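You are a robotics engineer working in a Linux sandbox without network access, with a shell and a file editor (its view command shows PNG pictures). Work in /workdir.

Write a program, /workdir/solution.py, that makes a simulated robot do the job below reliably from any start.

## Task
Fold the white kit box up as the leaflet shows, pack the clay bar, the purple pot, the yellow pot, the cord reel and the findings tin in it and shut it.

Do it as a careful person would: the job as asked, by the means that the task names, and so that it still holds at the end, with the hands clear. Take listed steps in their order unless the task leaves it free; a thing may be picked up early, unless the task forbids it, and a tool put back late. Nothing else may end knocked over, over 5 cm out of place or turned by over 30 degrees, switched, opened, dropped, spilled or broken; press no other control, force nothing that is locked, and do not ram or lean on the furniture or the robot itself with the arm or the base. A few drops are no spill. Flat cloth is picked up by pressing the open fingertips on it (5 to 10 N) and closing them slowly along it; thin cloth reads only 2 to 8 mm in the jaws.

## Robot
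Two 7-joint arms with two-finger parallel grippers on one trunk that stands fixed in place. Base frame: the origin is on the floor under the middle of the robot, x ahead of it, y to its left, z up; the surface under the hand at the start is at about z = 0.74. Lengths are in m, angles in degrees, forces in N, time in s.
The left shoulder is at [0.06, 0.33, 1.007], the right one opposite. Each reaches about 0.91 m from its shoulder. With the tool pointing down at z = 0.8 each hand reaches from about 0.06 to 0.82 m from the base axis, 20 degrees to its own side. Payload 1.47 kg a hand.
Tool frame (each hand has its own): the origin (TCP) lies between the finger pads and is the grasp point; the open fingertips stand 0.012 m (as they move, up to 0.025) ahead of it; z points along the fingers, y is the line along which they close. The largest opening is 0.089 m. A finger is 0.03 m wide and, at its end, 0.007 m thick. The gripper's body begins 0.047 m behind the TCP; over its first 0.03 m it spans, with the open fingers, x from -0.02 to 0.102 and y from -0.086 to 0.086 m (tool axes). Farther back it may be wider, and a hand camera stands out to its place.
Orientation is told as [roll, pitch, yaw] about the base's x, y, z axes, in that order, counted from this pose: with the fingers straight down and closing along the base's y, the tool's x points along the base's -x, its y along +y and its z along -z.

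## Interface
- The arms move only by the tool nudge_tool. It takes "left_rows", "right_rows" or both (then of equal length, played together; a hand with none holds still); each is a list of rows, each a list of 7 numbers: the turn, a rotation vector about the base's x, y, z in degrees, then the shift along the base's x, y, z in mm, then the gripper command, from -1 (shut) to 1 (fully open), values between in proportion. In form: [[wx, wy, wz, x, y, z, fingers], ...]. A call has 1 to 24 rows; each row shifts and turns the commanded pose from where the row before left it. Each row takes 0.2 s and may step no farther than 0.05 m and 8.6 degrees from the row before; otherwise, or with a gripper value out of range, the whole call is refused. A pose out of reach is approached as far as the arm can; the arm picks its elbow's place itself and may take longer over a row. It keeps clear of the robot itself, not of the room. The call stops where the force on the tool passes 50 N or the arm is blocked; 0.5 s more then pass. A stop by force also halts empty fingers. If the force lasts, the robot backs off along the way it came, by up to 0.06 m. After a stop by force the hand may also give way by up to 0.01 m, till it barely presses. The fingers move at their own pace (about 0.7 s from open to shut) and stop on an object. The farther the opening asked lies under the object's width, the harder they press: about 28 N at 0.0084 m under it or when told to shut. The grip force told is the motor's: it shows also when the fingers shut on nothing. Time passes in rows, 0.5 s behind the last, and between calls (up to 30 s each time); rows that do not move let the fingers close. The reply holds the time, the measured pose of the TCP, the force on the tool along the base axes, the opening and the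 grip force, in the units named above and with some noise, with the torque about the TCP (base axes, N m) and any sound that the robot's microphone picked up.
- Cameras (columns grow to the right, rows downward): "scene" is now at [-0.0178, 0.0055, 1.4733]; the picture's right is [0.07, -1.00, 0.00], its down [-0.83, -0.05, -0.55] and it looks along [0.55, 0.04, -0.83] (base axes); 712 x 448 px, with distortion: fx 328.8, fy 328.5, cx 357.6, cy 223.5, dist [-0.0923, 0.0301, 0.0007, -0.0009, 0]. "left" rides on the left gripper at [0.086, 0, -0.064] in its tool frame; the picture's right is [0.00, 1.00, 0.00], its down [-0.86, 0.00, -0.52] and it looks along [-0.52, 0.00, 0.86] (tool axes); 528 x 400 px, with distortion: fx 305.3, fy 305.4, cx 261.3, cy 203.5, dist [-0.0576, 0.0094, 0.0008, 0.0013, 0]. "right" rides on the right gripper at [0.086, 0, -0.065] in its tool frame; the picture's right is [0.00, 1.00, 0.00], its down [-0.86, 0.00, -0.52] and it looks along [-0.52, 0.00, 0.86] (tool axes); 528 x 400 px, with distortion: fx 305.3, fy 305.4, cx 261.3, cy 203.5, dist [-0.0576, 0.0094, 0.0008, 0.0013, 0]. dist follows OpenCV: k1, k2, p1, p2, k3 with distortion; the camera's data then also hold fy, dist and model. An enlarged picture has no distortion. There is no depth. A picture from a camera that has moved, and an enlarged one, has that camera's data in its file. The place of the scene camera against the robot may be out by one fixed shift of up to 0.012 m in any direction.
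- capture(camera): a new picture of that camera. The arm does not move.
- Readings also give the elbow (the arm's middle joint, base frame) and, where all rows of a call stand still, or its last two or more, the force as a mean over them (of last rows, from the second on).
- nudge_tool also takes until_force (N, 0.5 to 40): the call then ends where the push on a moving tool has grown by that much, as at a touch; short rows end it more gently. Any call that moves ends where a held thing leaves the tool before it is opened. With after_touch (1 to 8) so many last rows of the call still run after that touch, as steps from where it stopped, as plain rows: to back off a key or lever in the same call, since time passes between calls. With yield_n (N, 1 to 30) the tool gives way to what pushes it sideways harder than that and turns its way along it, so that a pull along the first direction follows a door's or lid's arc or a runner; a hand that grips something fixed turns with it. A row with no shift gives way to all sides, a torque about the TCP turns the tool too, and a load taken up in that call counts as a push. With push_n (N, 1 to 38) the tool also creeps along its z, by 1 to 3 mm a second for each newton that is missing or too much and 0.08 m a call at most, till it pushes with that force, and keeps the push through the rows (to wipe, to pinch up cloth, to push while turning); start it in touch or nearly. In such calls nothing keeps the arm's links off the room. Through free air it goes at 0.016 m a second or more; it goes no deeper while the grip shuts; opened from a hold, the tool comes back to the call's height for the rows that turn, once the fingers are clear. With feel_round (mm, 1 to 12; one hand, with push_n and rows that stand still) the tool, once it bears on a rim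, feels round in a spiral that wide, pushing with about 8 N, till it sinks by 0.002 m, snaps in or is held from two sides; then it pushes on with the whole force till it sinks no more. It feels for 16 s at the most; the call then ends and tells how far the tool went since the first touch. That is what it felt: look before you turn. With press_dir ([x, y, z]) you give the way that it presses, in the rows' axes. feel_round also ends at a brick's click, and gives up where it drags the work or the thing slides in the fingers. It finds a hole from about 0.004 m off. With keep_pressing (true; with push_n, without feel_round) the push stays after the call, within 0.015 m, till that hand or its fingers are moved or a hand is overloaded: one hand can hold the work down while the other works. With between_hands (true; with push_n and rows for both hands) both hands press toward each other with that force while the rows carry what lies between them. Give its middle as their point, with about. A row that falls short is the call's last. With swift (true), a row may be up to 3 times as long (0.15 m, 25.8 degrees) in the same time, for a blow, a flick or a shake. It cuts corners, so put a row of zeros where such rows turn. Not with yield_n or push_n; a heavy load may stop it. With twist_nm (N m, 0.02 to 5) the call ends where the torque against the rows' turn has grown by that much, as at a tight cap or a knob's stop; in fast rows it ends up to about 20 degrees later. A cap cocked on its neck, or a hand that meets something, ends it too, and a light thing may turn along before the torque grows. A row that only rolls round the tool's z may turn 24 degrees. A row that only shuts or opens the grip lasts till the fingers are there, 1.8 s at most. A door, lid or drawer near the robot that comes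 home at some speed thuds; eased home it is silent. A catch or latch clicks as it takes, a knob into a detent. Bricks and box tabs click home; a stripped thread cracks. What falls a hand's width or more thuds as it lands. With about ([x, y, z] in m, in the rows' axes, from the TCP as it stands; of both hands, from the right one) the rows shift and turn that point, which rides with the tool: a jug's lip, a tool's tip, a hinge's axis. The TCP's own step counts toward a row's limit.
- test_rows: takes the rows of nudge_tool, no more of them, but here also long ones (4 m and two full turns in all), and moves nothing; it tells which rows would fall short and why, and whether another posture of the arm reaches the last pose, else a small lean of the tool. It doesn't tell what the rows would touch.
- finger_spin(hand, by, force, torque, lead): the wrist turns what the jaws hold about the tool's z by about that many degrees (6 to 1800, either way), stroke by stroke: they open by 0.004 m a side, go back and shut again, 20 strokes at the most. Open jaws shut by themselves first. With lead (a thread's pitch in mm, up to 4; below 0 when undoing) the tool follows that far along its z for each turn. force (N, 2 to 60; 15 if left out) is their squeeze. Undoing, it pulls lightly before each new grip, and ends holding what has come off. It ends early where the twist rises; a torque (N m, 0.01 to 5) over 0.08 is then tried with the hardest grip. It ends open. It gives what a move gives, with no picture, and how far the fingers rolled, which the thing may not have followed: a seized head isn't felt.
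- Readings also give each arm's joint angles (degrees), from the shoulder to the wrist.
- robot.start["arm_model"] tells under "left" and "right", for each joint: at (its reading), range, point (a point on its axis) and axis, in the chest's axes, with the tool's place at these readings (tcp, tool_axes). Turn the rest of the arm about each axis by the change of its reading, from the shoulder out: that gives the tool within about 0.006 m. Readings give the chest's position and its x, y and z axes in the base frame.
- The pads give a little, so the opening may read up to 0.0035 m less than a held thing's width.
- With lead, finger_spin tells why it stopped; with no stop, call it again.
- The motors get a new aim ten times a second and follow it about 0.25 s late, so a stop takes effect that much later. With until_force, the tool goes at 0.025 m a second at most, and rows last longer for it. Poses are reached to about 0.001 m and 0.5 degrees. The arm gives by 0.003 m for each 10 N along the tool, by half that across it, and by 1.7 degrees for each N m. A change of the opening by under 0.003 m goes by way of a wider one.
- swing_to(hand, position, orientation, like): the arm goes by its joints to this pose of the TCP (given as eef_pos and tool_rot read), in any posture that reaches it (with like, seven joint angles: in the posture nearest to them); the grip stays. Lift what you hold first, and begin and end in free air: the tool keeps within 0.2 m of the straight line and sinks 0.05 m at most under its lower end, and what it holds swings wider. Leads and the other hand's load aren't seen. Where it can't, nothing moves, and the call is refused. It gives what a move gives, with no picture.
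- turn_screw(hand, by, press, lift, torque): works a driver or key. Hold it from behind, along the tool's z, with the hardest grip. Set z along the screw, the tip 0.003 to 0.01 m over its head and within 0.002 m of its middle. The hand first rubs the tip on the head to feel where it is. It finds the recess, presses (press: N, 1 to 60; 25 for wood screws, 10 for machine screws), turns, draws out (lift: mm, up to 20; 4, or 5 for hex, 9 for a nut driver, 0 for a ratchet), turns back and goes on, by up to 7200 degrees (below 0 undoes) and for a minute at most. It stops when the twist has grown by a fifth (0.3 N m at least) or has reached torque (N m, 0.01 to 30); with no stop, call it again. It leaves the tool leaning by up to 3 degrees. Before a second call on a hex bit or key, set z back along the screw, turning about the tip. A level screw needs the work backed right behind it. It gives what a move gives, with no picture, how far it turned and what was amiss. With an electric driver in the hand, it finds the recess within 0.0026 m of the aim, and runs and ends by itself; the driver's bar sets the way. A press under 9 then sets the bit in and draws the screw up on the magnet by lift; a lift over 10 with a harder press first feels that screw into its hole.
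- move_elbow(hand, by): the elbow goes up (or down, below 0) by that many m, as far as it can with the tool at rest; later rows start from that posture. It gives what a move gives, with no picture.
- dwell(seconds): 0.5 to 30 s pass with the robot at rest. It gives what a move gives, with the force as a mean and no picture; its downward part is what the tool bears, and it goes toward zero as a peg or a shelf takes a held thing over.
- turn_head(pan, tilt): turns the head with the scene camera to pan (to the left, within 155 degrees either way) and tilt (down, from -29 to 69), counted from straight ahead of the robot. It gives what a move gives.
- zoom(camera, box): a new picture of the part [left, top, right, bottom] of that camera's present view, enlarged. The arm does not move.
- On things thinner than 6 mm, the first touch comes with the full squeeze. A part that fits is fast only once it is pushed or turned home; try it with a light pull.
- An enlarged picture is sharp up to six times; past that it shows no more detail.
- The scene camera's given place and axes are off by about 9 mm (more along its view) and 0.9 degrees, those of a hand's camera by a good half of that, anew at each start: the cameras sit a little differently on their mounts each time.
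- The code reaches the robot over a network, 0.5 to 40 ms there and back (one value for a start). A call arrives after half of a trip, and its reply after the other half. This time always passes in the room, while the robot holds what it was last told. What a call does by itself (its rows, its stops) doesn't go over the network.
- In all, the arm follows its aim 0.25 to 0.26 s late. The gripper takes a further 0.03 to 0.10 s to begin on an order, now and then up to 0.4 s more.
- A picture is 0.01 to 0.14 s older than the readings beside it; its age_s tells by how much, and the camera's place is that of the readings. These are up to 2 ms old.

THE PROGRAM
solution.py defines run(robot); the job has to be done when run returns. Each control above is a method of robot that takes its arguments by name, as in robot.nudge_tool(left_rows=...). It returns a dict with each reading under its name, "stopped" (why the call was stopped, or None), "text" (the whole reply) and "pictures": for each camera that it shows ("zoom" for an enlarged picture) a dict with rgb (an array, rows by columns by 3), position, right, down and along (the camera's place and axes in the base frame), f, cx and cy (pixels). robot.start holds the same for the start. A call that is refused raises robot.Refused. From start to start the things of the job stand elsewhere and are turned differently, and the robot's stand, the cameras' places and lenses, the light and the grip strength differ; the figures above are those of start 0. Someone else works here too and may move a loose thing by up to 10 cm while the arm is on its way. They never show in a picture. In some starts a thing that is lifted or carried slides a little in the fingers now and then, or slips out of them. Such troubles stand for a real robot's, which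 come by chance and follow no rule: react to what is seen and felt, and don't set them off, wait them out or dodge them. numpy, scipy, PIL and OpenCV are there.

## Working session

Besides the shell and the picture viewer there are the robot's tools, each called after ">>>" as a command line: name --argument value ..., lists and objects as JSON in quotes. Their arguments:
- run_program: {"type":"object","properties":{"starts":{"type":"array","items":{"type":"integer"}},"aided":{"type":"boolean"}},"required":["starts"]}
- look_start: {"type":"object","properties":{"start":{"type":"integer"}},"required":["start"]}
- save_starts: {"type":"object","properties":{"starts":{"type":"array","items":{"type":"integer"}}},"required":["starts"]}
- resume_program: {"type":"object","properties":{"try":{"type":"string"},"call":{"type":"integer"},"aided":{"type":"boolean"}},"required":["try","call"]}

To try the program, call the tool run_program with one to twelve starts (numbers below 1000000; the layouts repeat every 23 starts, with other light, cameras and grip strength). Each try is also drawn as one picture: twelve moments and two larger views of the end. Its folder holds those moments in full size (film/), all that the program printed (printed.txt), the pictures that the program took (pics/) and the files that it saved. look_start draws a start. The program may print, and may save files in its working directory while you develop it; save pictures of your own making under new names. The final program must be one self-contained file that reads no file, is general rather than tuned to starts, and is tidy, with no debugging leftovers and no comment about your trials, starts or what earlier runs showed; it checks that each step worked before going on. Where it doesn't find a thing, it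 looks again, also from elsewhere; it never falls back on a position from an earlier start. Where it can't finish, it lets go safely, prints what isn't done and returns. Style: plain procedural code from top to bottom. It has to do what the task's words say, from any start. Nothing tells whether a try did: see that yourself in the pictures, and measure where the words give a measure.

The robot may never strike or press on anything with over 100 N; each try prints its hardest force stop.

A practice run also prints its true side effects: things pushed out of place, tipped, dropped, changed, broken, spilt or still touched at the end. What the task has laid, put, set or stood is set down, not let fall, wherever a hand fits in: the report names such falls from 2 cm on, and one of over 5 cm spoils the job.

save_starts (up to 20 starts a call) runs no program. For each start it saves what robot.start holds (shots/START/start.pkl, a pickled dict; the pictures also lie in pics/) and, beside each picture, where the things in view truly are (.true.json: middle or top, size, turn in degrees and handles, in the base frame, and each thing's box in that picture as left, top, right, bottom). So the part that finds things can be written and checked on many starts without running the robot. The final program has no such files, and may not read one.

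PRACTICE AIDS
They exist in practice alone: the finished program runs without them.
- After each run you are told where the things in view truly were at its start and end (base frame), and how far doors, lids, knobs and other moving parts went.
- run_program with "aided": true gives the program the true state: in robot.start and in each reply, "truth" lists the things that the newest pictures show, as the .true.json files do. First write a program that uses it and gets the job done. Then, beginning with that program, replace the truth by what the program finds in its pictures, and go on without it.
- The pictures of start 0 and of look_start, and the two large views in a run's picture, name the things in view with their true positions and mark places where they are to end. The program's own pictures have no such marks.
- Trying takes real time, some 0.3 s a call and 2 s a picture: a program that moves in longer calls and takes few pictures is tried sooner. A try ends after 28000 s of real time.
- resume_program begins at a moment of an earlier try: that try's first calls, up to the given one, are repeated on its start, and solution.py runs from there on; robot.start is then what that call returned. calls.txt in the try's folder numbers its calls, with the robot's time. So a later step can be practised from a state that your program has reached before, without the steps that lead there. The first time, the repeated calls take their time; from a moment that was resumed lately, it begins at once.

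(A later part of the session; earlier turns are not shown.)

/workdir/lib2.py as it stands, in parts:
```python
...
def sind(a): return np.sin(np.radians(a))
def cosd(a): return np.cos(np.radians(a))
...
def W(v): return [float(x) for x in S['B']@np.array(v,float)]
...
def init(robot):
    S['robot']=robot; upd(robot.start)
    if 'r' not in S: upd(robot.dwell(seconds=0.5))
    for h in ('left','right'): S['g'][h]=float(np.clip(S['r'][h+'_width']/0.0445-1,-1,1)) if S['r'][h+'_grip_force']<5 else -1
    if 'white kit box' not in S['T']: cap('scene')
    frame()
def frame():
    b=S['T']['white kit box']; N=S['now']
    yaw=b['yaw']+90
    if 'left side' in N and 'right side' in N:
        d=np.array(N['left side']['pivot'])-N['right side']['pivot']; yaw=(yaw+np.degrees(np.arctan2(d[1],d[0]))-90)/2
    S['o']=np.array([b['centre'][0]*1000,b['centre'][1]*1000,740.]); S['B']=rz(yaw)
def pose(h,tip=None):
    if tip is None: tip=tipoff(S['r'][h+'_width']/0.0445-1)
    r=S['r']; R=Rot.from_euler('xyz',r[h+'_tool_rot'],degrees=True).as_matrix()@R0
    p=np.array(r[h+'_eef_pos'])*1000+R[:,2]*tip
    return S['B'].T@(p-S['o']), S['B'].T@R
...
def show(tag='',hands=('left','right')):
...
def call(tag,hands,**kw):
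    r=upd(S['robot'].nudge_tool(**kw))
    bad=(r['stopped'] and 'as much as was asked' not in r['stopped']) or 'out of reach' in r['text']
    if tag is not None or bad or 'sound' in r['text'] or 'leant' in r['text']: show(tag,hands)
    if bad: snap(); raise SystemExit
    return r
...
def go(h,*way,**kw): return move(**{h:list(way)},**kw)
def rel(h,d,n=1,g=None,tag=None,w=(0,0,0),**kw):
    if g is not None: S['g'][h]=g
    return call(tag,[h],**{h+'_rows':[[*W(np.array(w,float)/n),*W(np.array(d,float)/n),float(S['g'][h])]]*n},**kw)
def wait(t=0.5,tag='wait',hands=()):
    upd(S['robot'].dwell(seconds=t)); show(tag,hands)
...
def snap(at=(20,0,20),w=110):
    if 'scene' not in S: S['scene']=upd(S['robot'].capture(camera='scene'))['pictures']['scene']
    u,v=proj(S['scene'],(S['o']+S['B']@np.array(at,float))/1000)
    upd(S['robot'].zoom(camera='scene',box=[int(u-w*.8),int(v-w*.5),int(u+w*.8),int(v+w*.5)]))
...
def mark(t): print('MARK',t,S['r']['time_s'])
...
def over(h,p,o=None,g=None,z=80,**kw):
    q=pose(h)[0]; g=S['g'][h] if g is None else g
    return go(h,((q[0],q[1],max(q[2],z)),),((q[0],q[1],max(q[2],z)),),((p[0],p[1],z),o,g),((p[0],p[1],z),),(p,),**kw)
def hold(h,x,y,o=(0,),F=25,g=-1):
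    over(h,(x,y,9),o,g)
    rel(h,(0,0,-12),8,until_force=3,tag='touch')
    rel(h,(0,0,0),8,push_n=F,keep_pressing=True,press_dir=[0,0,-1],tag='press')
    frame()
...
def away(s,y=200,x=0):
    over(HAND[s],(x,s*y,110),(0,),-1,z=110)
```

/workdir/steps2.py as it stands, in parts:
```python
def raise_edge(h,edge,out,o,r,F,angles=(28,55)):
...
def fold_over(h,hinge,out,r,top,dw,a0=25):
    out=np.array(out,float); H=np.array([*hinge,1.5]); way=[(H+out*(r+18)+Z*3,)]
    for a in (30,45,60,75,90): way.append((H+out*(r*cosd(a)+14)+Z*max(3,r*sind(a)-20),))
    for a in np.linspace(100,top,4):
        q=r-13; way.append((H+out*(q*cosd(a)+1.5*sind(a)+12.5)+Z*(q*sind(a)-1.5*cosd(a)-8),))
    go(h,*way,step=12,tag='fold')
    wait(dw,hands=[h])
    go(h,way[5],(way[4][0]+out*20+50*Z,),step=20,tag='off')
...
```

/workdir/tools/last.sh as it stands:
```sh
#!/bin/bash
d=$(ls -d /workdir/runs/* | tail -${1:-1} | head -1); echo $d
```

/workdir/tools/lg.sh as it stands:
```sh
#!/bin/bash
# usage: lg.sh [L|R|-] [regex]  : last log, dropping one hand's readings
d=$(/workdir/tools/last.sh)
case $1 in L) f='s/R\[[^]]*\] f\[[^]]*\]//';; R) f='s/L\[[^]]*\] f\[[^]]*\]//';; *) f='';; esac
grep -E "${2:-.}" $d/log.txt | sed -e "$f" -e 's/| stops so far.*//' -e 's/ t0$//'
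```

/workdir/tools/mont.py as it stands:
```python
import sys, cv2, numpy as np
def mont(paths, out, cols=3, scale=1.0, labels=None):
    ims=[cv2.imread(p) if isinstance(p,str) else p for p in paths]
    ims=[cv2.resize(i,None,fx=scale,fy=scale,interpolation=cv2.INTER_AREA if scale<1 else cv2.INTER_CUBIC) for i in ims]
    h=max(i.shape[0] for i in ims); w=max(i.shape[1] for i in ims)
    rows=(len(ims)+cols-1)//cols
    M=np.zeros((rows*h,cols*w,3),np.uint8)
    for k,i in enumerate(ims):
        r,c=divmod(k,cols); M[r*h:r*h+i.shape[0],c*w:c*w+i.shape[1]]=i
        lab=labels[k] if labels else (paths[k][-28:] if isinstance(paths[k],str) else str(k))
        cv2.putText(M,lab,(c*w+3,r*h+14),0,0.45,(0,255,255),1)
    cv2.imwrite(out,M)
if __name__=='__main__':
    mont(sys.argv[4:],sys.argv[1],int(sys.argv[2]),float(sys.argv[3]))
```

View /workdir/view/a.png

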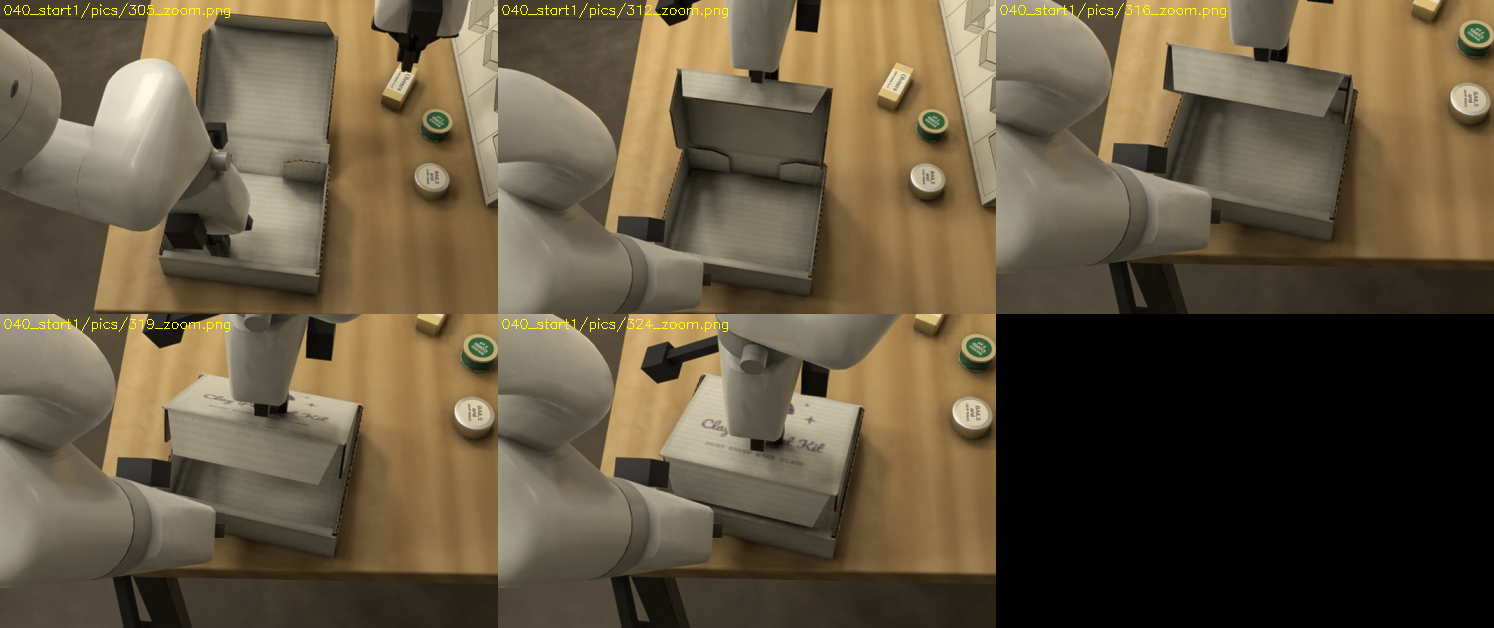

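```bash
cd /workdir; grep -n -E "^1(4[5-9]|5[0-9]|6[0-3]) " runs/036_start1/calls.txt | tr '\n' ';'
cat >> steps2.py <<E
def press_flat(h,hinge,out,r,dw,F=15):
    out=np.array(out,float); H=np.array([*hinge,1.5]); way=[(H+out*(r+18)+Z*3,)]
    for a in (30,45,60,75,90): way.append((H+out*(r*cosd(a)+14)+Z*max(3,r*sind(a)-20),))
    q=r-13
    for a,dx,dz in ((105,12.5,8),(120,12,6),(135,8,2),(150,4,0),(160,2,0)): way.append((H+out*(q*cosd(a)+1.5*sind(a)+dx)+Z*(q*sind(a)-1.5*cosd(a)-dz),))
    go(h,*way,step=12,tag='fold')
    rel(h,(0,0,0),12,push_n=F,press_dir=[0,0,-1],tag='flat')
    wait(dw,hands=[h])
    go(h,way[9],way[8],way[5],(way[4][0]+out*20+50*Z,),step=20,tag='off')
def lid_up():
    h='right'
    hold('left',-35,30,(0,0,10))
    over(h,(210,-82,70),(0,15,0),-0.3); go(h,((205,-83,14),))
    rel(h,(0,0,0),1,g=-1,tag='pinch')
    v=pose(h)[0]-(76.6,0,1.5)
    go(h,*[((76.6+v[0]*cosd(a)-v[2]*sind(a),v[1],1.5+v[0]*sind(a)+v[2]*cosd(a)),(0,15-a*0.6,0)) for a in (10,20,30,40,50,60,70,76)],step=10,tag='up')
    wait(8)
    go(h,((115,-85,123),),step=10,tag='back'); rel(h,(0,0,0),3,g=-0.3,tag='open'); rel(h,(-10,0,80),3,tag='off'); away(-1,170,200); wait(1); snap((100,0,50),150)
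def shut():
    h='right'
    rel('left',(0,0,80),3); go('left',((-110,10,110),(180,-25,15)),((-110,0,38),)); rel('left',(20,0,0),8,until_force=1,tag='stop'); frame()
    go(h,((260,-170,200),(90,0,-10),-1),((260,0,200),),((260,0,90),),tag='behind')
    P=lambda x,z:((x,0,z),)
    go(h,*[P(76.6+191*cosd(a)+13,191*sind(a)-22) for a in (40,50,60,70,80,90)],step=15,tag='up'); snap((100,0,50),150)
    for a in (100,110,120,130,140,150,160,165,170,175,180):
        q=np.interp(a,[90,140],[120,100])
        go(h,P(76.6+q*cosd(a)+1.5*sind(a)+np.interp(a,[100,120],[11,6]),50.7+q*sind(a)-1.5*cosd(a)),step=15,tag=f'lid{a}',until_force=12)
        if a in (120,140,160): snap((0,0,50),130)
    rel(h,(0,0,0),8,push_n=15,press_dir=[0,0,-1],tag='press'); wait(5); rel(h,(0,0,60),6,tag='off'); rel('left',(-20,0,60),2); away(1); away(-1); wait(10); snap((0,0,50),130)
E
cat lib2.py steps2.py > solution.py; cat >> solution.py <<E
def run(robot):
    init(robot); snap((100,0,0),150); frame()
    hold('left',165,40); raise_edge('right',(308,-25),(1,0,0),(90,0,-10),40,14); press_flat('right',(268,-25),(1,0,0),40,15); mark('flap')
    away(-1,170,200); rel('left',(0,0,80),3); away(1,170,200); snap((150,0,0),150); wait(1)
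    hold('left',205,45)
    raise_edge('right',(210,-126.5),(0,-1,0),(0,),42,14); fold_over('right',(210,-84.5),(0,-1,0),42,145,3)
    away(-1,170,200); rel('left',(0,0,80),3); away(1,170,200); snap((150,0,0),150); wait(1)
    hold('right',205,-35); raise_edge('left',(210,126.5),(0,1,0),(0,),42,14); fold_over('left',(210,84.5),(0,1,0),42,145,3)
    away(1,170,200); rel('right',(0,0,80),3); away(-1,170,200); snap((150,0,0),150); wait(1); mark('wings')
    lid_up(); mark('lid up'); shut()
E
```

```text
145:145 271.1 s nudge_tool;146:146 273.3 s nudge_tool;147:147 274.2 s nudge_tool;148:148 274.2 s capture;149:149 277.9 s nudge_tool;150:150 278.9 s nudge_tool;151:151 280.0 s nudge_tool;152:152 282.1 s nudge_tool;153:153 283.4 s nudge_tool;154:154 284.6 s nudge_tool;155:155 288.3 s nudge_tool;156:156 288.3 s zoom;157:157 290.6 s nudge_tool;158:158 292.6 s nudge_tool;159:159 294.8 s nudge_tool;160:160 297.8 s nudge_tool;161:161 299.5 s nudge_tool;162:162 300.2 s nudge_tool;163:163 302.3 s nudge_tool;
```

>>> resume_program --try "036_start1" --call 155 --aided true

```text
start 1: the program ran to its end; ended at 511 s after 104 calls; force stops 0; side effects: kit box is still touched; picture: runs/041_start1/film.png
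truly, at the start (base frame, m): white kit box middle [0.452, 0.022, 0.741], turned -93.0 degrees; clay bar middle [0.616, -0.189, 0.751], turned 156.0 degrees; white kit box inside top [0.453, 0.022, 0.743], turned -93.0 degrees; purple pot middle [0.814, -0.069, 0.752], turned 102.0 degrees; yellow pot middle [0.819, -0.151, 0.752], turned -52.0 degrees; cord reel middle [0.519, -0.214, 0.752], turned 44.0 degrees; findings tin middle [0.431, -0.196, 0.75], turned 174.0 degrees; white kit box left side middle [0.457, 0.136, 0.741], turned to 0.0 degrees (shut 90.0, open 0.0); white kit box left front ear middle [0.355, 0.141, 0.741], turned to -0.0 degrees (shut 90.0, open 0.0); white kit box left back ear middle [0.558, 0.13, 0.741], turned to 0.0 degrees (shut 90.0, open 0.0); white kit box front wall middle [0.35, 0.027, 0.741], turned to -0.0 degrees (shut 90.0, open 0.0); white kit box back wall middle [0.553, 0.017, 0.741], turned to -0.0 degrees (shut 90.0, open 0.0); white kit box wall top middle [0.323, 0.029, 0.741], turned to -0.0 degrees (shut 90.0, open 0.0); white kit box inner wall middle [0.295, 0.03, 0.741], turned to 0.0 degrees (shut 90.0, open 0.0); white kit box right side middle [0.446, -0.091, 0.741], turned to 0.0 degrees (shut 90.0, open 0.0); leaflet middle [0.61, -0.359, 0.873], turned -180.0 degrees
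truly, at the end (base frame, m): white kit box middle [0.237, 0.055, 0.741], turned -106.0 degrees; clay bar middle [0.577, -0.134, 0.751], turned 156.0 degrees; white kit box inside top [0.239, 0.055, 0.743], turned -106.0 degrees; purple pot middle [0.814, -0.069, 0.752], turned 102.0 degrees; yellow pot middle [0.819, -0.151, 0.752], turned -52.0 degrees; findings tin middle [0.431, -0.196, 0.75], turned 174.0 degrees; white kit box right lid wing middle [0.329, -0.064, 0.853], turned to 75.3 degrees (shut 90.0, open 0.0); white kit box left lid wing middle [0.378, 0.108, 0.853], turned to 75.5 degrees (shut 90.0, open 0.0); white kit box left back ear middle [0.326, 0.095, 0.767], turned to 87.5 degrees (shut 90.0, open 0.0); white kit box right back ear middle [0.291, -0.024, 0.767], turned to 89.1 degrees (shut 90.0, open 0.0); white kit box lid middle [0.369, 0.018, 0.844], turned to 21.2 degrees (shut 90.0, open 0.0); white kit box lid flap middle [0.376, 0.015, 0.918], turned to 89.6 degrees (shut 90.0, open 0.0); white kit box left side middle [0.262, 0.142, 0.766], turned to 88.6 degrees (shut 90.0, open 0.0); white kit box right side middle [0.212, -0.031, 0.766], turned to 88.6 degrees (shut 90.0, open 0.0); white kit box back wall middle [0.327, 0.03, 0.759], turned to 46.8 degrees (shut 90.0, open 0.0); white kit box left front ear middle [0.183, 0.134, 0.767], turned to 89.9 degrees (shut 90.0, open 0.0)
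truly, parts that move: white kit box left side turns from 90 (shut) to 0 (open) degrees: 0 at the start, 0 to 89.1 on the way, 88.6 at the end; white kit box left front ear turns from 90 (shut) to 0 (open) degrees: -0 at the start, -0 to 90.7 on the way, 89.9 at the end; white kit box left back ear turns from 90 (shut) to 0 (open) degrees: 0 at the start, 0 to 87.6 on the way, 87.5 at the end; white kit box front wall turns from 90 (shut) to 0 (open) degrees: -0 at the start, -0 to 90.6 on the way, 89.5 at the end; white kit box back wall turns from 90 (shut) to 0 (open) degrees: -0 at the start, -0.2 to 57.3 on the way, 46.8 at the end; white kit box wall top turns from 90 (shut) to 0 (open) degrees: -0 at the start, -0 to 87.8 on the way, 80.8 at the end; white kit box inner wall turns from 90 (shut) to 0 (open) degrees: 0 at the start, 0 to 99.5 on the way, 98.3 at the end; white kit box right side turns from 90 (shut) to 0 (open) degrees: 0 at the start, 0 to 89.1 on the way, 88.6 at the end
```

```bash
cd /workdir; tools/lg.sh; d=$(tools/last.sh); python3 tools/mont.py view/a.png 4 0.52 $(ls $d/pics/*zoom.png | tail -8)
```

```text
[292] touch: L[165.4 40.3 3.4] f[-0.3 0.6 0.4] LS89 RS89 LB79 RB86 box[1 -1 2] y-95 t0 STOP touch
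[294] press: L[167.5 38.9 2.9] f[-8.9 5.5 25.5] box[3 -2 2] y-95
[300] down: R[317.3 -24.9 2.9] f[1. -0.5 2.2] STOP touch
[303] edge: R[311.3 -29.7 3.8] f[13.1 -2.3 0.8] FL2 box[-2 3 2] y-97
[305] arc28: R[303.9 -30.3 24. ] f[9.5 -4.1 2.3] FL32 
[306] arc55: R[287.9 -29.9 38.2] f[6.9 -4.5 7.1] FL63 
[307] off: R[318.5 -20.5 46.5] f[0.5 -0.7 -0.9] FL29 
[312] fold: R[250.7 -23.7 18.7] f[7.2 -0.3 5.6] FL145 
[315] flat: R[250.8 -21.2 16.7] f[4.4 0.5 13.7] FL149 
[330] wait: R[250.9 -21.2 16.7] f[4. 1. 14.1] 
[332] off: R[306. -29.4 56.6] f[0.4 -0.4 -0.5] FL89 
MARK flap 332.4
[341] wait: 
[345] touch: L[204.7 44.5 3.3] f[-0. 0.5 -0.2] STOP touch
[347] press: L[207. 43.6 2.8] f[-9.8 3.4 25.1] box[0 3 2] y-97
[352] down: R[209.2 -136.6 0.5] f[-0.6 -0.5 -0.3] STOP touch
[355] edge: R[212.1 -130. 0.4] f[-2.4 -12.8 5. ] 
[357] arc28: R[212.5 -123.9 17.9] f[1.4 -13.1 0.8] RW26 box[2 2 2] y-97
[358] arc55: R[213.1 -103.5 37.5] f[-0.2 -7.4 8.1] RW67 
[359] off: R[206.7 -138.9 48.3] f[-0.6 0.1 1. ] RW30 
[363] fold: R[212. -78. 11.8] f[0.8 -4.5 3. ] RW137 
[367] wait: R[212. -77.7 11.6] f[1.1 -3.6 2.5] RW138 
[369] off: R[208.6 -124.3 70.4] f[0.3 -0.1 -0.4] RW78 
[376] wait: 
[381] touch: R[204.9 -34.5 3.5] f[-1.3 -0.5 -0.1] STOP touch
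[383] press: R[206.6 -33. 2.7] f[-6.6 -5.6 24.5] box[4 3 2] y-97
[387] down: L[210.1 135.8 0.5] f[0.1 0.1 -0.4] STOP touch
[390] edge: L[210.5 131. 0.4] f[-2.7 13.9 7.1] 
[392] arc28: L[211. 125.5 18.4] f[0.4 13.5 2. ] LW27 
[393] arc55: L[211. 105.8 37.4] f[-2.1 8.4 9.7] LW67 
[394] off: L[206.7 136.3 48.7] f[0.5 0.3 -0.4] LW31 
[398] fold: L[212.6 77.3 14.3] f[-2.2 3.5 4.2] LW138 
[402] wait: L[212.6 77.2 14.2] f[-2.5 2.3 3.6] 
[404] off: L[208.1 127.1 69.8] f[-0.1 -0.6 -0.8] LW78 
[411] wait: 
MARK wings 410.6
[415] touch: L[-35.4 30.1 4.1] f[-0. 0.2 -0.7] LF90 RF90 FW89 WT86 IW93 STOP touch
[417] press: L[-35.2 30.1 3. ] f[-7.5 5. 25.3] 
[422] pinch: R[207.3 -83.5 11.6] f[0.7 -3.3 -0.1] w3 RW90 box[1 0 1] y-97
[427] up: R[99.4 -85.3 129.5] f[4.3 -2.6 -5.3] w3 WT81 IW98 LID-12 
[435] wait: 
[436] back: R[113.5 -84.2 125.3] f[1.3 -4.5 0.5] w3 LID2 
[438] open: R[112.4 -84.3 126.7] f[0.1 0.3 -0.5] w31 LB88 RB89 RW78 
[440] off: R[102.4 -81.3 206. ] f[0.1 0.9 -0.4] w31 BW35 
[444] wait: 
MARK lid up 444.0
[455] stop: L[-90.5 -0.5 35.7] f[-0.1 -0.6 -0.5] 
[460] behind: R[260.2 -1.7 91.4] f[-0.2 0.4 0.6] LID-0 
[464] up: R[88.4 2.3 169.5] f[1.1 -0.5 0.8] LID7 box[1 1 4] y-96 t2
[466] lid100: R[68.7 -0.7 165. ] f[1.3 0.9 0.6] LID9 box[0 0 2] y-97 t1
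[467] lid110: R[48.2 -0.3 156.3] f[0.3 0. -0.6] LID20 
[469] lid120: R[29.9 -1.6 145. ] f[0.9 0.5 0.9] LID30 
[471] lid130: R[16. 1. 131.] f[1.1 -1. 0.7] LID40 
[472] lid140: R[14.6 1.4 128.1] f[2.7 -1.3 3. ] LID41 RW77 STOP touch
[473] lid150: R[14.4 1.4 127.8] f[1.5 -0.6 2.5] LW77 STOP touch
[475] lid160: R[14.1 1.3 127.5] f[2. -0.8 2.8] STOP touch
[476] lid165: R[14.6 1.1 126.9] f[3.5 -0.8 2.6] box[-2 0 2] y-98 t0 STOP touch
[477] lid170: R[14.8 0.9 126.4] f[2.4 -1.4 3.1] STOP touch
[478] lid175: R[14.9 0.9 125.7] f[1.8 -0.6 2.1] LW76 RW76 STOP touch
[480] lid180: R[14.7 1.8 125.4] f[2.8 0. 1.7] STOP touch
[482] press: R[18.4 4.1 120.3] f[5.2 -1.9 14.1] 
[487] wait: 
[489] off: R[14.7 2.8 171.5] f[1.2 -0.8 0. ] LID31 box[4 -4 16] y-100 t11
[511] wait: BW47 LID21 box[-131 8 1] y-106
```

View /workdir/view/a.png

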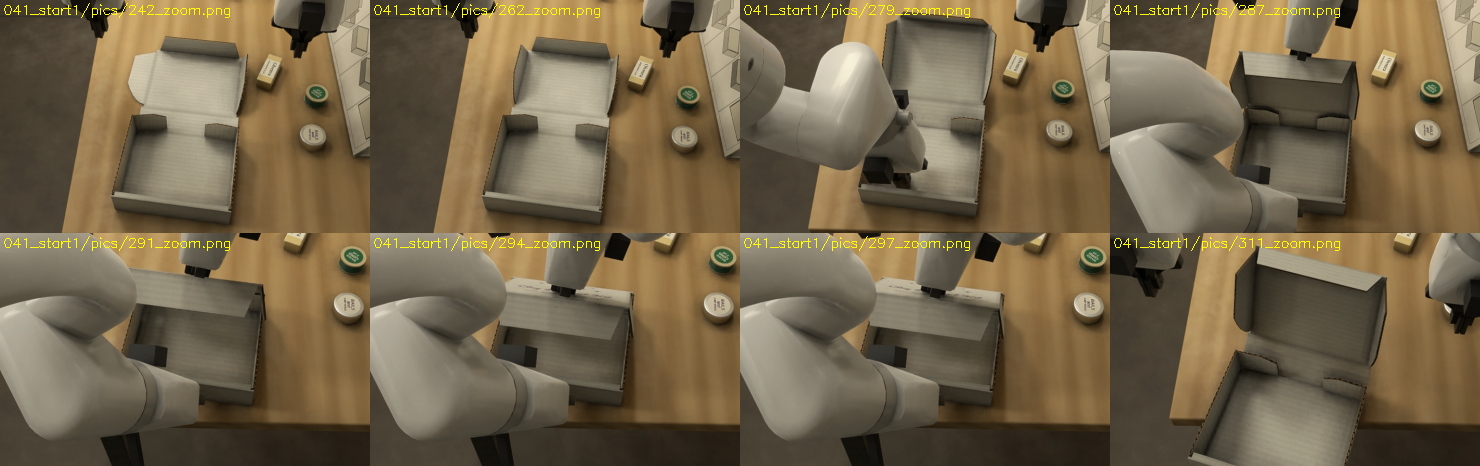

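```bash
cd /workdir; tail -8 runs/040_start1/calls.txt | tr '\n' ';'
cat lib2.py steps2.py > solution.py; cat >> solution.py <<E
def run(robot):
    init(robot); snap((0,0,50),130); frame(); h='right'; show('s')
    rel('left',(-12,0,0),1)
    go(h,((5,0,80),(90,0,-10)),((25,0,73),),step=8,tag='slide')
    rel(h,(0,0,0),14,push_n=14,press_dir=[0,0,-1],tag='press'); snap((0,0,50),130); frame()
    go('left',((-105,15,62),(180,-25,15)),((-97,15,62),),tag='at')
    for k in range(9): rel('left',(2.5,0,0),1,tag='push'); show('',['right'])
    snap((0,0,50),130)
    rel('left',(-25,0,10),2,tag='back')
    rel(h,(0,0,0),12,push_n=14,press_dir=[0,0,-1],tag='press'); snap((0,0,50),130)
    away(1); rel(h,(0,0,15),3,tag='off'); wait(2)
    go(h,((-50,0,70),)); rel(h,(0,0,0),16,push_n=14,press_dir=[0,0,-1],tag='press'); wait(3); rel(h,(0,0,40),4,tag='off'); away(-1); snap((0,0,50),130); wait(1); wait(30); snap((0,0,50),130)
E
```

```text
261 470.1 s zoom;262 471.1 s nudge_tool;263 472.0 s nudge_tool;264 472.0 s zoom;265 472.9 s nudge_tool;266 473.7 s nudge_tool;267 474.4 s nudge_tool;268 474.4 s zoom;
```

>>> resume_program --try "040_start1" --call 267 --aided true

```text
start 1: the program ran to its end; ended at 548 s after 33 calls; force stops 0; side effects: none; picture: runs/042_start1/film.png
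truly, at the start (base frame, m): white kit box middle [0.452, 0.022, 0.741], turned -93.0 degrees; clay bar middle [0.616, -0.189, 0.751], turned 156.0 degrees; white kit box inside top [0.453, 0.022, 0.743], turned -93.0 degrees; purple pot middle [0.814, -0.069, 0.752], turned 102.0 degrees; yellow pot middle [0.819, -0.151, 0.752], turned -52.0 degrees; cord reel middle [0.519, -0.214, 0.752], turned 44.0 degrees; findings tin middle [0.431, -0.196, 0.75], turned 174.0 degrees; white kit box left side middle [0.457, 0.136, 0.741], turned to 0.0 degrees (shut 90.0, open 0.0); white kit box left front ear middle [0.355, 0.141, 0.741], turned to -0.0 degrees (shut 90.0, open 0.0); white kit box left back ear middle [0.558, 0.13, 0.741], turned to 0.0 degrees (shut 90.0, open 0.0); white kit box front wall middle [0.35, 0.027, 0.741], turned to -0.0 degrees (shut 90.0, open 0.0); white kit box back wall middle [0.553, 0.017, 0.741], turned to -0.0 degrees (shut 90.0, open 0.0); white kit box wall top middle [0.323, 0.029, 0.741], turned to -0.0 degrees (shut 90.0, open 0.0); white kit box inner wall middle [0.295, 0.03, 0.741], turned to 0.0 degrees (shut 90.0, open 0.0); white kit box right side middle [0.446, -0.091, 0.741], turned to 0.0 degrees (shut 90.0, open 0.0); leaflet middle [0.61, -0.359, 0.873], turned -180.0 degrees
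truly, at the end (base frame, m): white kit box middle [0.28, 0.051, 0.741], turned -110.0 degrees; clay bar middle [0.59, -0.172, 0.751], turned 152.0 degrees; white kit box inside top [0.281, 0.05, 0.743], turned -110.0 degrees; purple pot middle [0.814, -0.069, 0.752], turned 102.0 degrees; yellow pot middle [0.819, -0.151, 0.752], turned -52.0 degrees; findings tin middle [0.431, -0.196, 0.75], turned 174.0 degrees; white kit box right lid wing middle [0.313, -0.051, 0.846], turned to 89.8 degrees (shut 90.0, open 0.0); white kit box left lid wing middle [0.37, 0.108, 0.846], turned to 89.2 degrees (shut 90.0, open 0.0); white kit box right back ear middle [0.329, -0.033, 0.766], turned to 88.1 degrees (shut 90.0, open 0.0); white kit box left side middle [0.31, 0.135, 0.766], turned to 89.0 degrees (shut 90.0, open 0.0); white kit box right side middle [0.25, -0.034, 0.766], turned to 89.0 degrees (shut 90.0, open 0.0); white kit box left back ear middle [0.371, 0.084, 0.766], turned to 87.6 degrees (shut 90.0, open 0.0); white kit box lid middle [0.359, 0.022, 0.848], turned to 55.6 degrees (shut 90.0, open 0.0); white kit box lid flap middle [0.323, 0.035, 0.928], turned to 35.2 degrees (shut 90.0, open 0.0); white kit box back wall middle [0.366, 0.02, 0.761], turned to 52.3 degrees (shut 90.0, open 0.0); white kit box left front ear middle [0.231, 0.132, 0.767], turned to 89.6 degrees (shut 90.0, open 0.0)
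truly, parts that move: white kit box left side turns from 90 (shut) to 0 (open) degrees: 0 at the start, 0 to 89 on the way, 89 at the end; white kit box left front ear turns from 90 (shut) to 0 (open) degrees: -0 at the start, -0 to 89.9 on the way, 89.6 at the end; white kit box left back ear turns from 90 (shut) to 0 (open) degrees: 0 at the start, 0 to 89.5 on the way, 87.6 at the end; white kit box front wall turns from 90 (shut) to 0 (open) degrees: -0 at the start, -0 to 89.5 on the way, 89.4 at the end; white kit box back wall turns from 90 (shut) to 0 (open) degrees: -0 at the start, -0 to 90.5 on the way, 52.3 at the end; white kit box wall top turns from 90 (shut) to 0 (open) degrees: -0 at the start, -0 to 84.1 on the way, 83.8 at the end; white kit box inner wall turns from 90 (shut) to 0 (open) degrees: 0 at the start, 0 to 95.4 on the way, 95.4 at the end; white kit box right side turns from 90 (shut) to 0 (open) degrees: 0 at the start, 0 to 89 on the way, 89 at the end
```

```bash
cd /workdir; tools/lg.sh; d=$(tools/last.sh); python3 tools/mont.py view/a.png 3 0.7 $(ls $d/pics/*zoom.png | tail -8)
```

```text
[474] s: L[-91.7 41.9 38.8] f[-0.6 -0.4 -0.3] R[-4.5 -6.3 86.4] f[1.3 0.2 1.3] LS89 LF90 RF90 FW90 WT84 IW95 LID68 FL84 LW90 RW90 box[0 0 1] y-103
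[477] slide: R[26.1 -0.2 72.1] f[0.1 0.3 2.4] RB90 BW90 LID72 
[480] press: R[28.9 0.2 67.8] f[0. -3.6 13.9] BW86 LID80 FL74 
[482] at: L[-97.4 15.5 62.5] f[-0.4 0.3 0.9] 
[482] push: L[-95.1 15.8 61.9] f[-0.1 -0.2 -0.2] 
[482] : R[29.1 -0.6 67.8] f[0.3 -2.7 13.3] 
[483] push: L[-92.2 15.7 61.4] f[0.1 0.5 0.5] LB89 BW88 LID84 FL57 
[483] : R[26.1 -0.7 61.9] f[-1.2 -0.2 4.7] 
[484] push: L[-89.6 16.3 61.8] f[0.2 0.3 0.6] 
[484] : R[26.1 -0.7 61.9] f[-0.9 -0.1 3.8] 
[485] push: L[-86.7 15.4 62. ] f[-0.2 -1.1 0.3] 
[485] : R[26.2 -0.6 61.9] f[-0.7 0.8 4. ] 
[485] push: L[-85. 16.1 61.7] f[-0.6 0.7 -1.3] 
[485] : R[26.2 -0.6 61.9] f[-1.1 -0.2 4.5] 
[486] push: L[-82. 15.7 61.5] f[0.2 0.3 -0.7] 
[486] : R[26.2 -0.6 61.8] f[-1.5 -0. 5.3] 
[487] push: L[-79.9 15.4 61.3] f[-2.7 -0.4 0.6] BW87 LID85 FL54 
[487] : R[27.2 -1.1 61.7] f[0.8 0.8 3.9] 
[488] push: L[-77.6 15.6 61.3] f[-3.6 -0.8 2.2] FL51 box[2 -1 1] y-103
[488] : R[27.5 -1.6 61.3] f[1.4 -1.4 2.2] 
[488] push: L[-75.5 16.2 61.8] f[-3.7 2.1 2.7] LID86 FL50 
[488] : R[27.4 -1.5 61.2] f[1.5 -0.2 2.3] 
[489] back: L[-98.8 16.6 71.2] f[-0.5 0.4 0.1] BW89 LID85 FL52 
[492] press: R[27. -1.1 57.6] f[-0.9 -3.8 14.4] BW87 LID90 FL25 
[500] off: R[26.4 -1.1 66.5] f[-0.5 -0. 2. ] RS89 LID82 FL42 
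[503] wait: 
[508] press: R[-48.2 0.6 56.2] f[-2.2 -3.6 12.7] LID91 box[-72 2 1] y-105
[511] wait: 
[512] off: R[-49.1 -0.8 89.9] f[0.3 -0.4 0.5] BW83 LID65 FL35 box[-79 2 1] y-106
[518] wait: LB88 RB88 BW52 LID56 box[-83 -1 1] y-110
[548] wait: 
```

View /workdir/view/a.png

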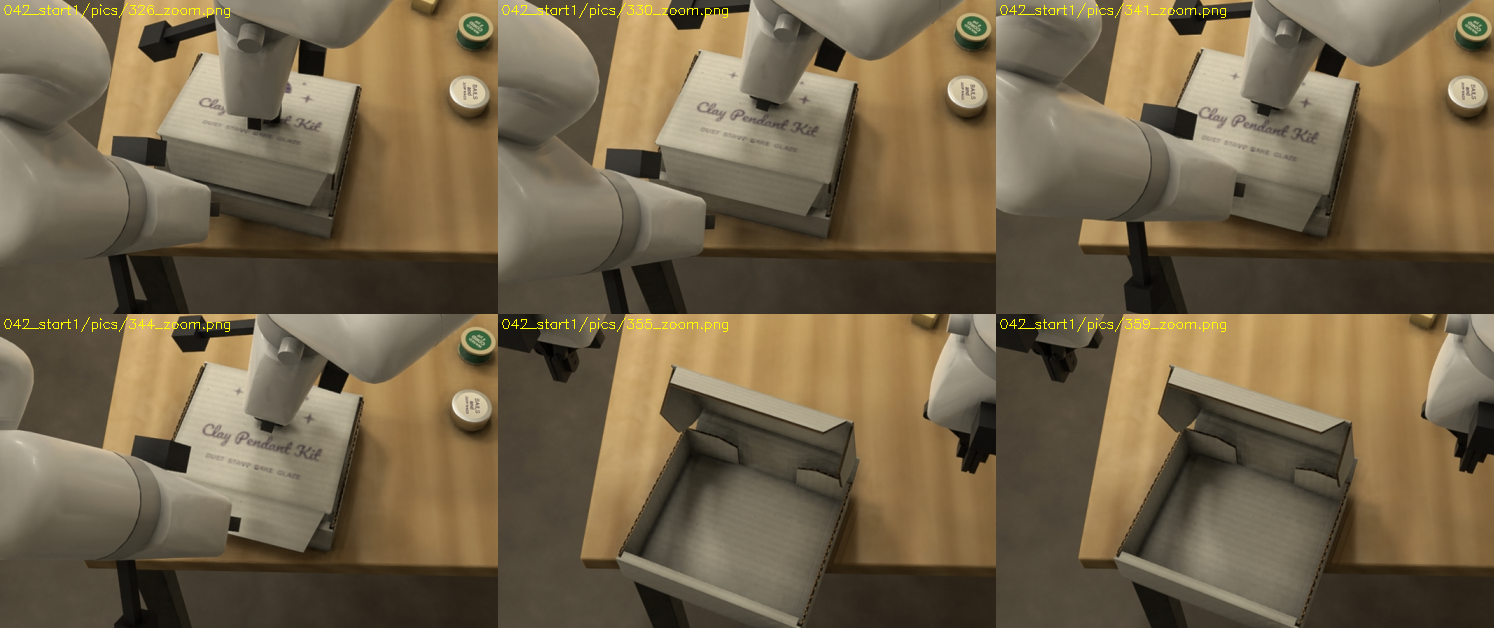

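```bash
cd /workdir; 
cat lib2.py steps2.py > solution.py; cat >> solution.py <<E
def run(robot):
    init(robot); snap((0,0,50),130); frame(); h='right'; show('s')
    rel('left',(-12,0,0),1)
    go(h,((5,0,82),(90,0,-10)),((25,0,74),),step=8,tag='slide'); snap((0,0,50),130); frame()
    go('left',((-105,5,64),(180,-25,15)),((-86,5,64),),step=8,tag='at')
    rel(h,(0,0,0),8,push_n=10,press_dir=[0,0,-1],tag='press'); snap((0,0,50),130)
    for k in range(6): rel('left',(2,0,0),1,tag='push'); show('',['right'])
    snap((0,0,50),130); mark('in')
    rel(h,(0,0,-2),2,tag='down')
    rel('left',(-25,0,10),2,tag='back')
    rel(h,(0,0,0),12,push_n=14,press_dir=[0,0,-1],tag='press'); snap((0,0,50),130)
    away(1); wait(10); rel(h,(0,0,15),3,tag='off'); wait(2); rel(h,(0,0,80),6,tag='off')
    away(-1); snap((0,0,50),130); wait(1); wait(30); snap((0,0,50),130)
E
```

```text
(no output)
```

>>> resume_program --try "040_start1" --call 267 --aided true

```text
start 1: the program ran to its end; ended at 549 s after 30 calls; force stops 0; side effects: none; picture: runs/043_start1/film.png
truly, at the start (base frame, m): white kit box middle [0.452, 0.022, 0.741], turned -93.0 degrees; clay bar middle [0.616, -0.189, 0.751], turned 156.0 degrees; white kit box inside top [0.453, 0.022, 0.743], turned -93.0 degrees; purple pot middle [0.814, -0.069, 0.752], turned 102.0 degrees; yellow pot middle [0.819, -0.151, 0.752], turned -52.0 degrees; cord reel middle [0.519, -0.214, 0.752], turned 44.0 degrees; findings tin middle [0.431, -0.196, 0.75], turned 174.0 degrees; white kit box left side middle [0.457, 0.136, 0.741], turned to 0.0 degrees (shut 90.0, open 0.0); white kit box left front ear middle [0.355, 0.141, 0.741], turned to -0.0 degrees (shut 90.0, open 0.0);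 white kit box left back ear middle [0.558, 0.13, 0.741], turned to 0.0 degrees (shut 90.0, open 0.0); white kit box front wall middle [0.35, 0.027, 0.741], turned to -0.0 degrees (shut 90.0, open 0.0); white kit box back wall middle [0.553, 0.017, 0.741], turned to -0.0 degrees (shut 90.0, open 0.0); white kit box wall top middle [0.323, 0.029, 0.741], turned to -0.0 degrees (shut 90.0, open 0.0); white kit box inner wall middle [0.295, 0.03, 0.741], turned to 0.0 degrees (shut 90.0, open 0.0); white kit box right side middle [0.446, -0.091, 0.741], turned to 0.0 degrees (shut 90.0, open 0.0); leaflet middle [0.61, -0.359, 0.873], turned -180.0 degrees
truly, at the end (base frame, m): white kit box middle [0.327, 0.018, 0.741], turned -116.0 degrees; clay bar middle [0.59, -0.172, 0.751], turned 152.0 degrees; white kit box inside top [0.329, 0.018, 0.743], turned -116.0 degrees; purple pot middle [0.814, -0.069, 0.752], turned 102.0 degrees; yellow pot middle [0.819, -0.151, 0.752], turned -52.0 degrees; findings tin middle [0.431, -0.196, 0.75], turned 174.0 degrees; white kit box right lid wing middle [0.352, -0.088, 0.847], turned to 89.8 degrees (shut 90.0, open 0.0); white kit box right side middle [0.288, -0.062, 0.766], turned to 89.0 degrees (shut 90.0, open 0.0); white kit box right back ear middle [0.367, -0.07, 0.766], turned to 88.2 degrees (shut 90.0, open 0.0); white kit box left lid wing middle [0.426, 0.065, 0.847], turned to 89.8 degrees (shut 90.0, open 0.0); white kit box lid middle [0.406, -0.02, 0.849], turned to 53.3 degrees (shut 90.0, open 0.0); white kit box left side middle [0.366, 0.099, 0.766], turned to 89.0 degrees (shut 90.0, open 0.0); white kit box lid flap middle [0.373, -0.004, 0.927], turned to 49.4 degrees (shut 90.0, open 0.0); white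 kit box back wall middle [0.41, -0.021, 0.761], turned to 52.1 degrees (shut 90.0, open 0.0); white kit box right front ear middle [0.235, -0.004, 0.767], turned to 89.6 degrees (shut 90.0, open 0.0); white kit box left back ear middle [0.421, 0.042, 0.766], turned to 87.5 degrees (shut 90.0, open 0.0)
truly, parts that move: white kit box left side turns from 90 (shut) to 0 (open) degrees: 0 at the start, 0 to 89 on the way, 89 at the end; white kit box left front ear turns from 90 (shut) to 0 (open) degrees: -0 at the start, -0 to -0 on the way, -0 at the end; white kit box left back ear turns from 90 (shut) to 0 (open) degrees: 0 at the start, 0 to 90 on the way, 87.5 at the end; white kit box front wall turns from 90 (shut) to 0 (open) degrees: -0 at the start, -0 to 90.6 on the way, 89.4 at the end; white kit box back wall turns from 90 (shut) to 0 (open) degrees: -0 at the start, -0 to 90.5 on the way, 52.1 at the end; white kit box wall top turns from 90 (shut) to 0 (open) degrees: -0 at the start, -0 to 83.9 on the way, 83.9 at the end; white kit box inner wall turns from 90 (shut) to 0 (open) degrees: 0 at the start, 0 to 95.3 on the way, 95.3 at the end; white kit box right side turns from 90 (shut) to 0 (open) degrees: 0 at the start, 0 to 89 on the way, 89 at the end
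```

```bash
cd /workdir; tools/lg.sh; d=$(tools/last.sh); python3 tools/mont.py view/a.png 3 0.7 $(ls $d/pics/*zoom.png | tail -6)
```

```text
[474] s: L[-91.8 41.7 38.8] f[-0.6 -0.4 -0.3] R[-4.5 -6.3 86.4] f[1.3 0.2 1.3] LS89 RS89 RF90 FW90 WT84 IW95 BW90 LID68 FL84 LW90 RW90 box[0 0 1] y-103
[477] slide: R[26. -0.3 73.4] f[0.3 0.1 2.3] LB90 RB90 LID71 
[480] at: L[-85.3 6.3 62.6] f[-1. -0.4 0.5] FL89 
[482] press: R[27.5 -0. 69.5] f[0.7 -1.5 9.1] BW88 LID76 FL80 
[482] push: L[-85. 5.9 62.5] f[-2.1 -0.5 1. ] 
[482] : R[27.7 0. 69.5] f[0.9 -1.6 8.8] 
[483] push: L[-84. 5.9 62.3] f[-6. 2.5 3.5] BW86 LID78 FL79 
[483] : R[28.7 0.1 69.2] f[2.7 -1.8 8.3] 
[484] push: L[-83. 6.2 63. ] f[-6. -0.3 2.3] 
[484] : R[29.3 0.1 69.3] f[3.4 -1.3 6.8] 
[485] push: L[-82.1 6.2 63.1] f[-9.3 1. 3.9] RF91 FW90 FL81 
[485] : R[29.8 0.1 69.5] f[4.7 -1.6 8.2] 
[485] push: L[-80.2 6.3 63.6] f[-10.4 0.9 4.8] FL83 
[485] : R[30.3 0. 69.7] f[5.3 -1.6 8. ] 
[486] push: L[-78.2 6. 63.8] f[-10.1 2.7 7.5] FL85 box[2 0 1] y-103
[486] : R[31.4 -0.2 69.9] f[7.5 -1.4 7.5] 
MARK in 486.2
[487] down: R[31.5 -0.2 69.8] f[5.4 -4.2 11.7] 
[488] back: L[-99.3 6.7 73.8] f[-1.2 0.2 -0.3] FW89 BW90 LID81 FL64 
[491] press: R[26.1 0.3 57.8] f[-3.2 -3.6 13.6] LID86 FL35 
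[508] wait: LID88 FL24 
[509] off: R[26.5 -0.3 64.6] f[1.1 -1.2 0.6] BW89 LID81 FL47 
[512] wait: 
[513] off: R[25.7 -0.1 145.3] f[0.2 -0.1 -0.5] LB88 RB88 BW67 LID58 box[-10 1 1] y-104
[519] wait: RF90 BW52 LID53 FL49 box[-30 -21 1] y-116
[549] wait: 
```

View /workdir/view/a.png

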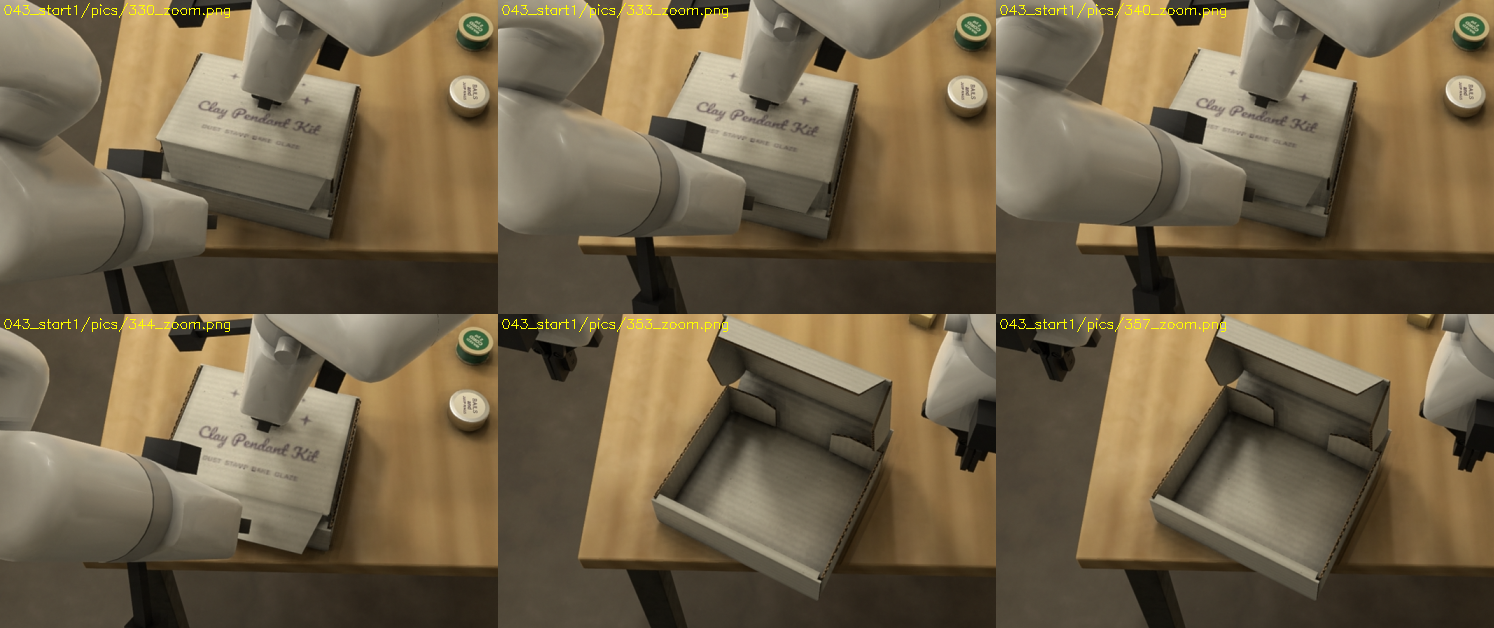

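```bash
cd /workdir; 
cat lib2.py steps2.py > solution.py; cat >> solution.py <<E
def run(robot):
    init(robot); snap((0,0,50),130); frame(); h='right'; show('s')
    rel('left',(-12,0,0),1)
    go(h,((5,0,83),(90,0,-10)),((46,0,68),),step=8,tag='slide'); snap((0,0,50),130); frame()
    go('left',((-105,0,64),(180,-25,15)),((-86,0,64),),step=8,tag='at')
    for k in range(4): rel('left',(2.5,0,0),1,tag='push'); show('',['right'])
    snap((0,0,50),130)
    for k in range(4):
        call('both',['left','right'],left_rows=[[0,0,0,*W((-.4,0,-1.6)),-1]],right_rows=[[0,0,0,*W((-.2,0,-1.5)),-1]])
    snap((0,0,50),130); mark('in')
    rel('left',(-25,0,10),2,tag='back')
    rel(h,(0,0,0),12,push_n=14,press_dir=[0,0,-1],tag='press'); snap((0,0,50),130)
    away(1); wait(10); rel(h,(0,0,15),3,tag='off'); wait(2); rel(h,(20,0,120),6,tag='off')
    away(-1); snap((0,0,50),130); wait(1); wait(30); snap((0,0,50),130)
E
```

```text
(no output)
```

>>> resume_program --try "040_start1" --call 267 --aided true

```text
start 1: the program ran to its end; ended at 548 s after 30 calls; force stops 0; side effects: none; picture: runs/044_start1/film.png
truly, at the start (base frame, m): white kit box middle [0.452, 0.022, 0.741], turned -93.0 degrees; clay bar middle [0.616, -0.189, 0.751], turned 156.0 degrees; white kit box inside top [0.453, 0.022, 0.743], turned -93.0 degrees; purple pot middle [0.814, -0.069, 0.752], turned 102.0 degrees; yellow pot middle [0.819, -0.151, 0.752], turned -52.0 degrees; cord reel middle [0.519, -0.214, 0.752], turned 44.0 degrees; findings tin middle [0.431, -0.196, 0.75], turned 174.0 degrees; white kit box left side middle [0.457, 0.136, 0.741], turned to 0.0 degrees (shut 90.0, open 0.0); white kit box left front ear middle [0.355, 0.141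, 0.741], turned to -0.0 degrees (shut 90.0, open 0.0); white kit box left back ear middle [0.558, 0.13, 0.741], turned to 0.0 degrees (shut 90.0, open 0.0); white kit box front wall middle [0.35, 0.027, 0.741], turned to -0.0 degrees (shut 90.0, open 0.0); white kit box back wall middle [0.553, 0.017, 0.741], turned to -0.0 degrees (shut 90.0, open 0.0); white kit box wall top middle [0.323, 0.029, 0.741], turned to -0.0 degrees (shut 90.0, open 0.0); white kit box inner wall middle [0.295, 0.03, 0.741], turned to 0.0 degrees (shut 90.0, open 0.0); white kit box right side middle [0.446, -0.091, 0.741], turned to 0.0 degrees (shut 90.0, open 0.0); leaflet middle [0.61, -0.359, 0.873], turned -180.0 degrees
truly, at the end (base frame, m): white kit box middle [0.362, 0.033, 0.741], turned -103.0 degrees; clay bar middle [0.59, -0.172, 0.751], turned 152.0 degrees; purple pot middle [0.814, -0.069, 0.752], turned 102.0 degrees; yellow pot middle [0.819, -0.151, 0.752], turned -52.0 degrees; findings tin middle [0.431, -0.196, 0.75], turned 174.0 degrees; white kit box left side middle [0.382, 0.12, 0.766], turned to 89.6 degrees (shut 90.0, open 0.0); white kit box right side middle [0.342, -0.054, 0.766], turned to 89.6 degrees (shut 90.0, open 0.0); white kit box left lid wing middle [0.385, 0.114, 0.771], turned to 89.8 degrees (shut 90.0, open 0.0); white kit box right lid wing middle [0.348, -0.051, 0.771], turned to 89.8 degrees (shut 90.0, open 0.0); white kit box left back ear middle [0.448, 0.076, 0.766], turned to 89.4 degrees (shut 90.0, open 0.0); white kit box right back ear middle [0.42, -0.044, 0.766], turned to 89.4 degrees (shut 90.0, open 0.0); white kit box lid middle [0.369, 0.031, 0.789], turned to 93.4 degrees (shut 90.0, open 0.0); white kit box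 wall top middle [0.291, 0.049, 0.791], turned to 83.8 degrees (shut 90.0, open 0.0); white kit box lid flap middle [0.299, 0.047, 0.768], turned to 86.3 degrees (shut 90.0, open 0.0); white kit box inner wall middle [0.294, 0.048, 0.767], turned to 95.4 degrees (shut 90.0, open 0.0); white kit box front wall middle [0.287, 0.05, 0.766], turned to 89.4 degrees (shut 90.0, open 0.0)
truly, parts that move: white kit box left side turns from 90 (shut) to 0 (open) degrees: 0 at the start, 0 to 89.6 on the way, 89.6 at the end; white kit box left front ear turns from 90 (shut) to 0 (open) degrees: -0 at the start, -0 to -0 on the way, -0 at the end; white kit box left back ear turns from 90 (shut) to 0 (open) degrees: 0 at the start, 0 to 90 on the way, 89.4 at the end; white kit box front wall turns from 90 (shut) to 0 (open) degrees: -0 at the start, -0 to 89.5 on the way, 89.4 at the end; white kit box back wall turns from 90 (shut) to 0 (open) degrees: -0 at the start, -0 to 90.5 on the way, 87.5 at the end; white kit box wall top turns from 90 (shut) to 0 (open) degrees: -0 at the start, -0 to 83.8 on the way, 83.8 at the end; white kit box inner wall turns from 90 (shut) to 0 (open) degrees: 0 at the start, 0 to 95.4 on the way, 95.4 at the end; white kit box right side turns from 90 (shut) to 0 (open) degrees: 0 at the start, 0 to 89.6 on the way, 89.6 at the end
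```

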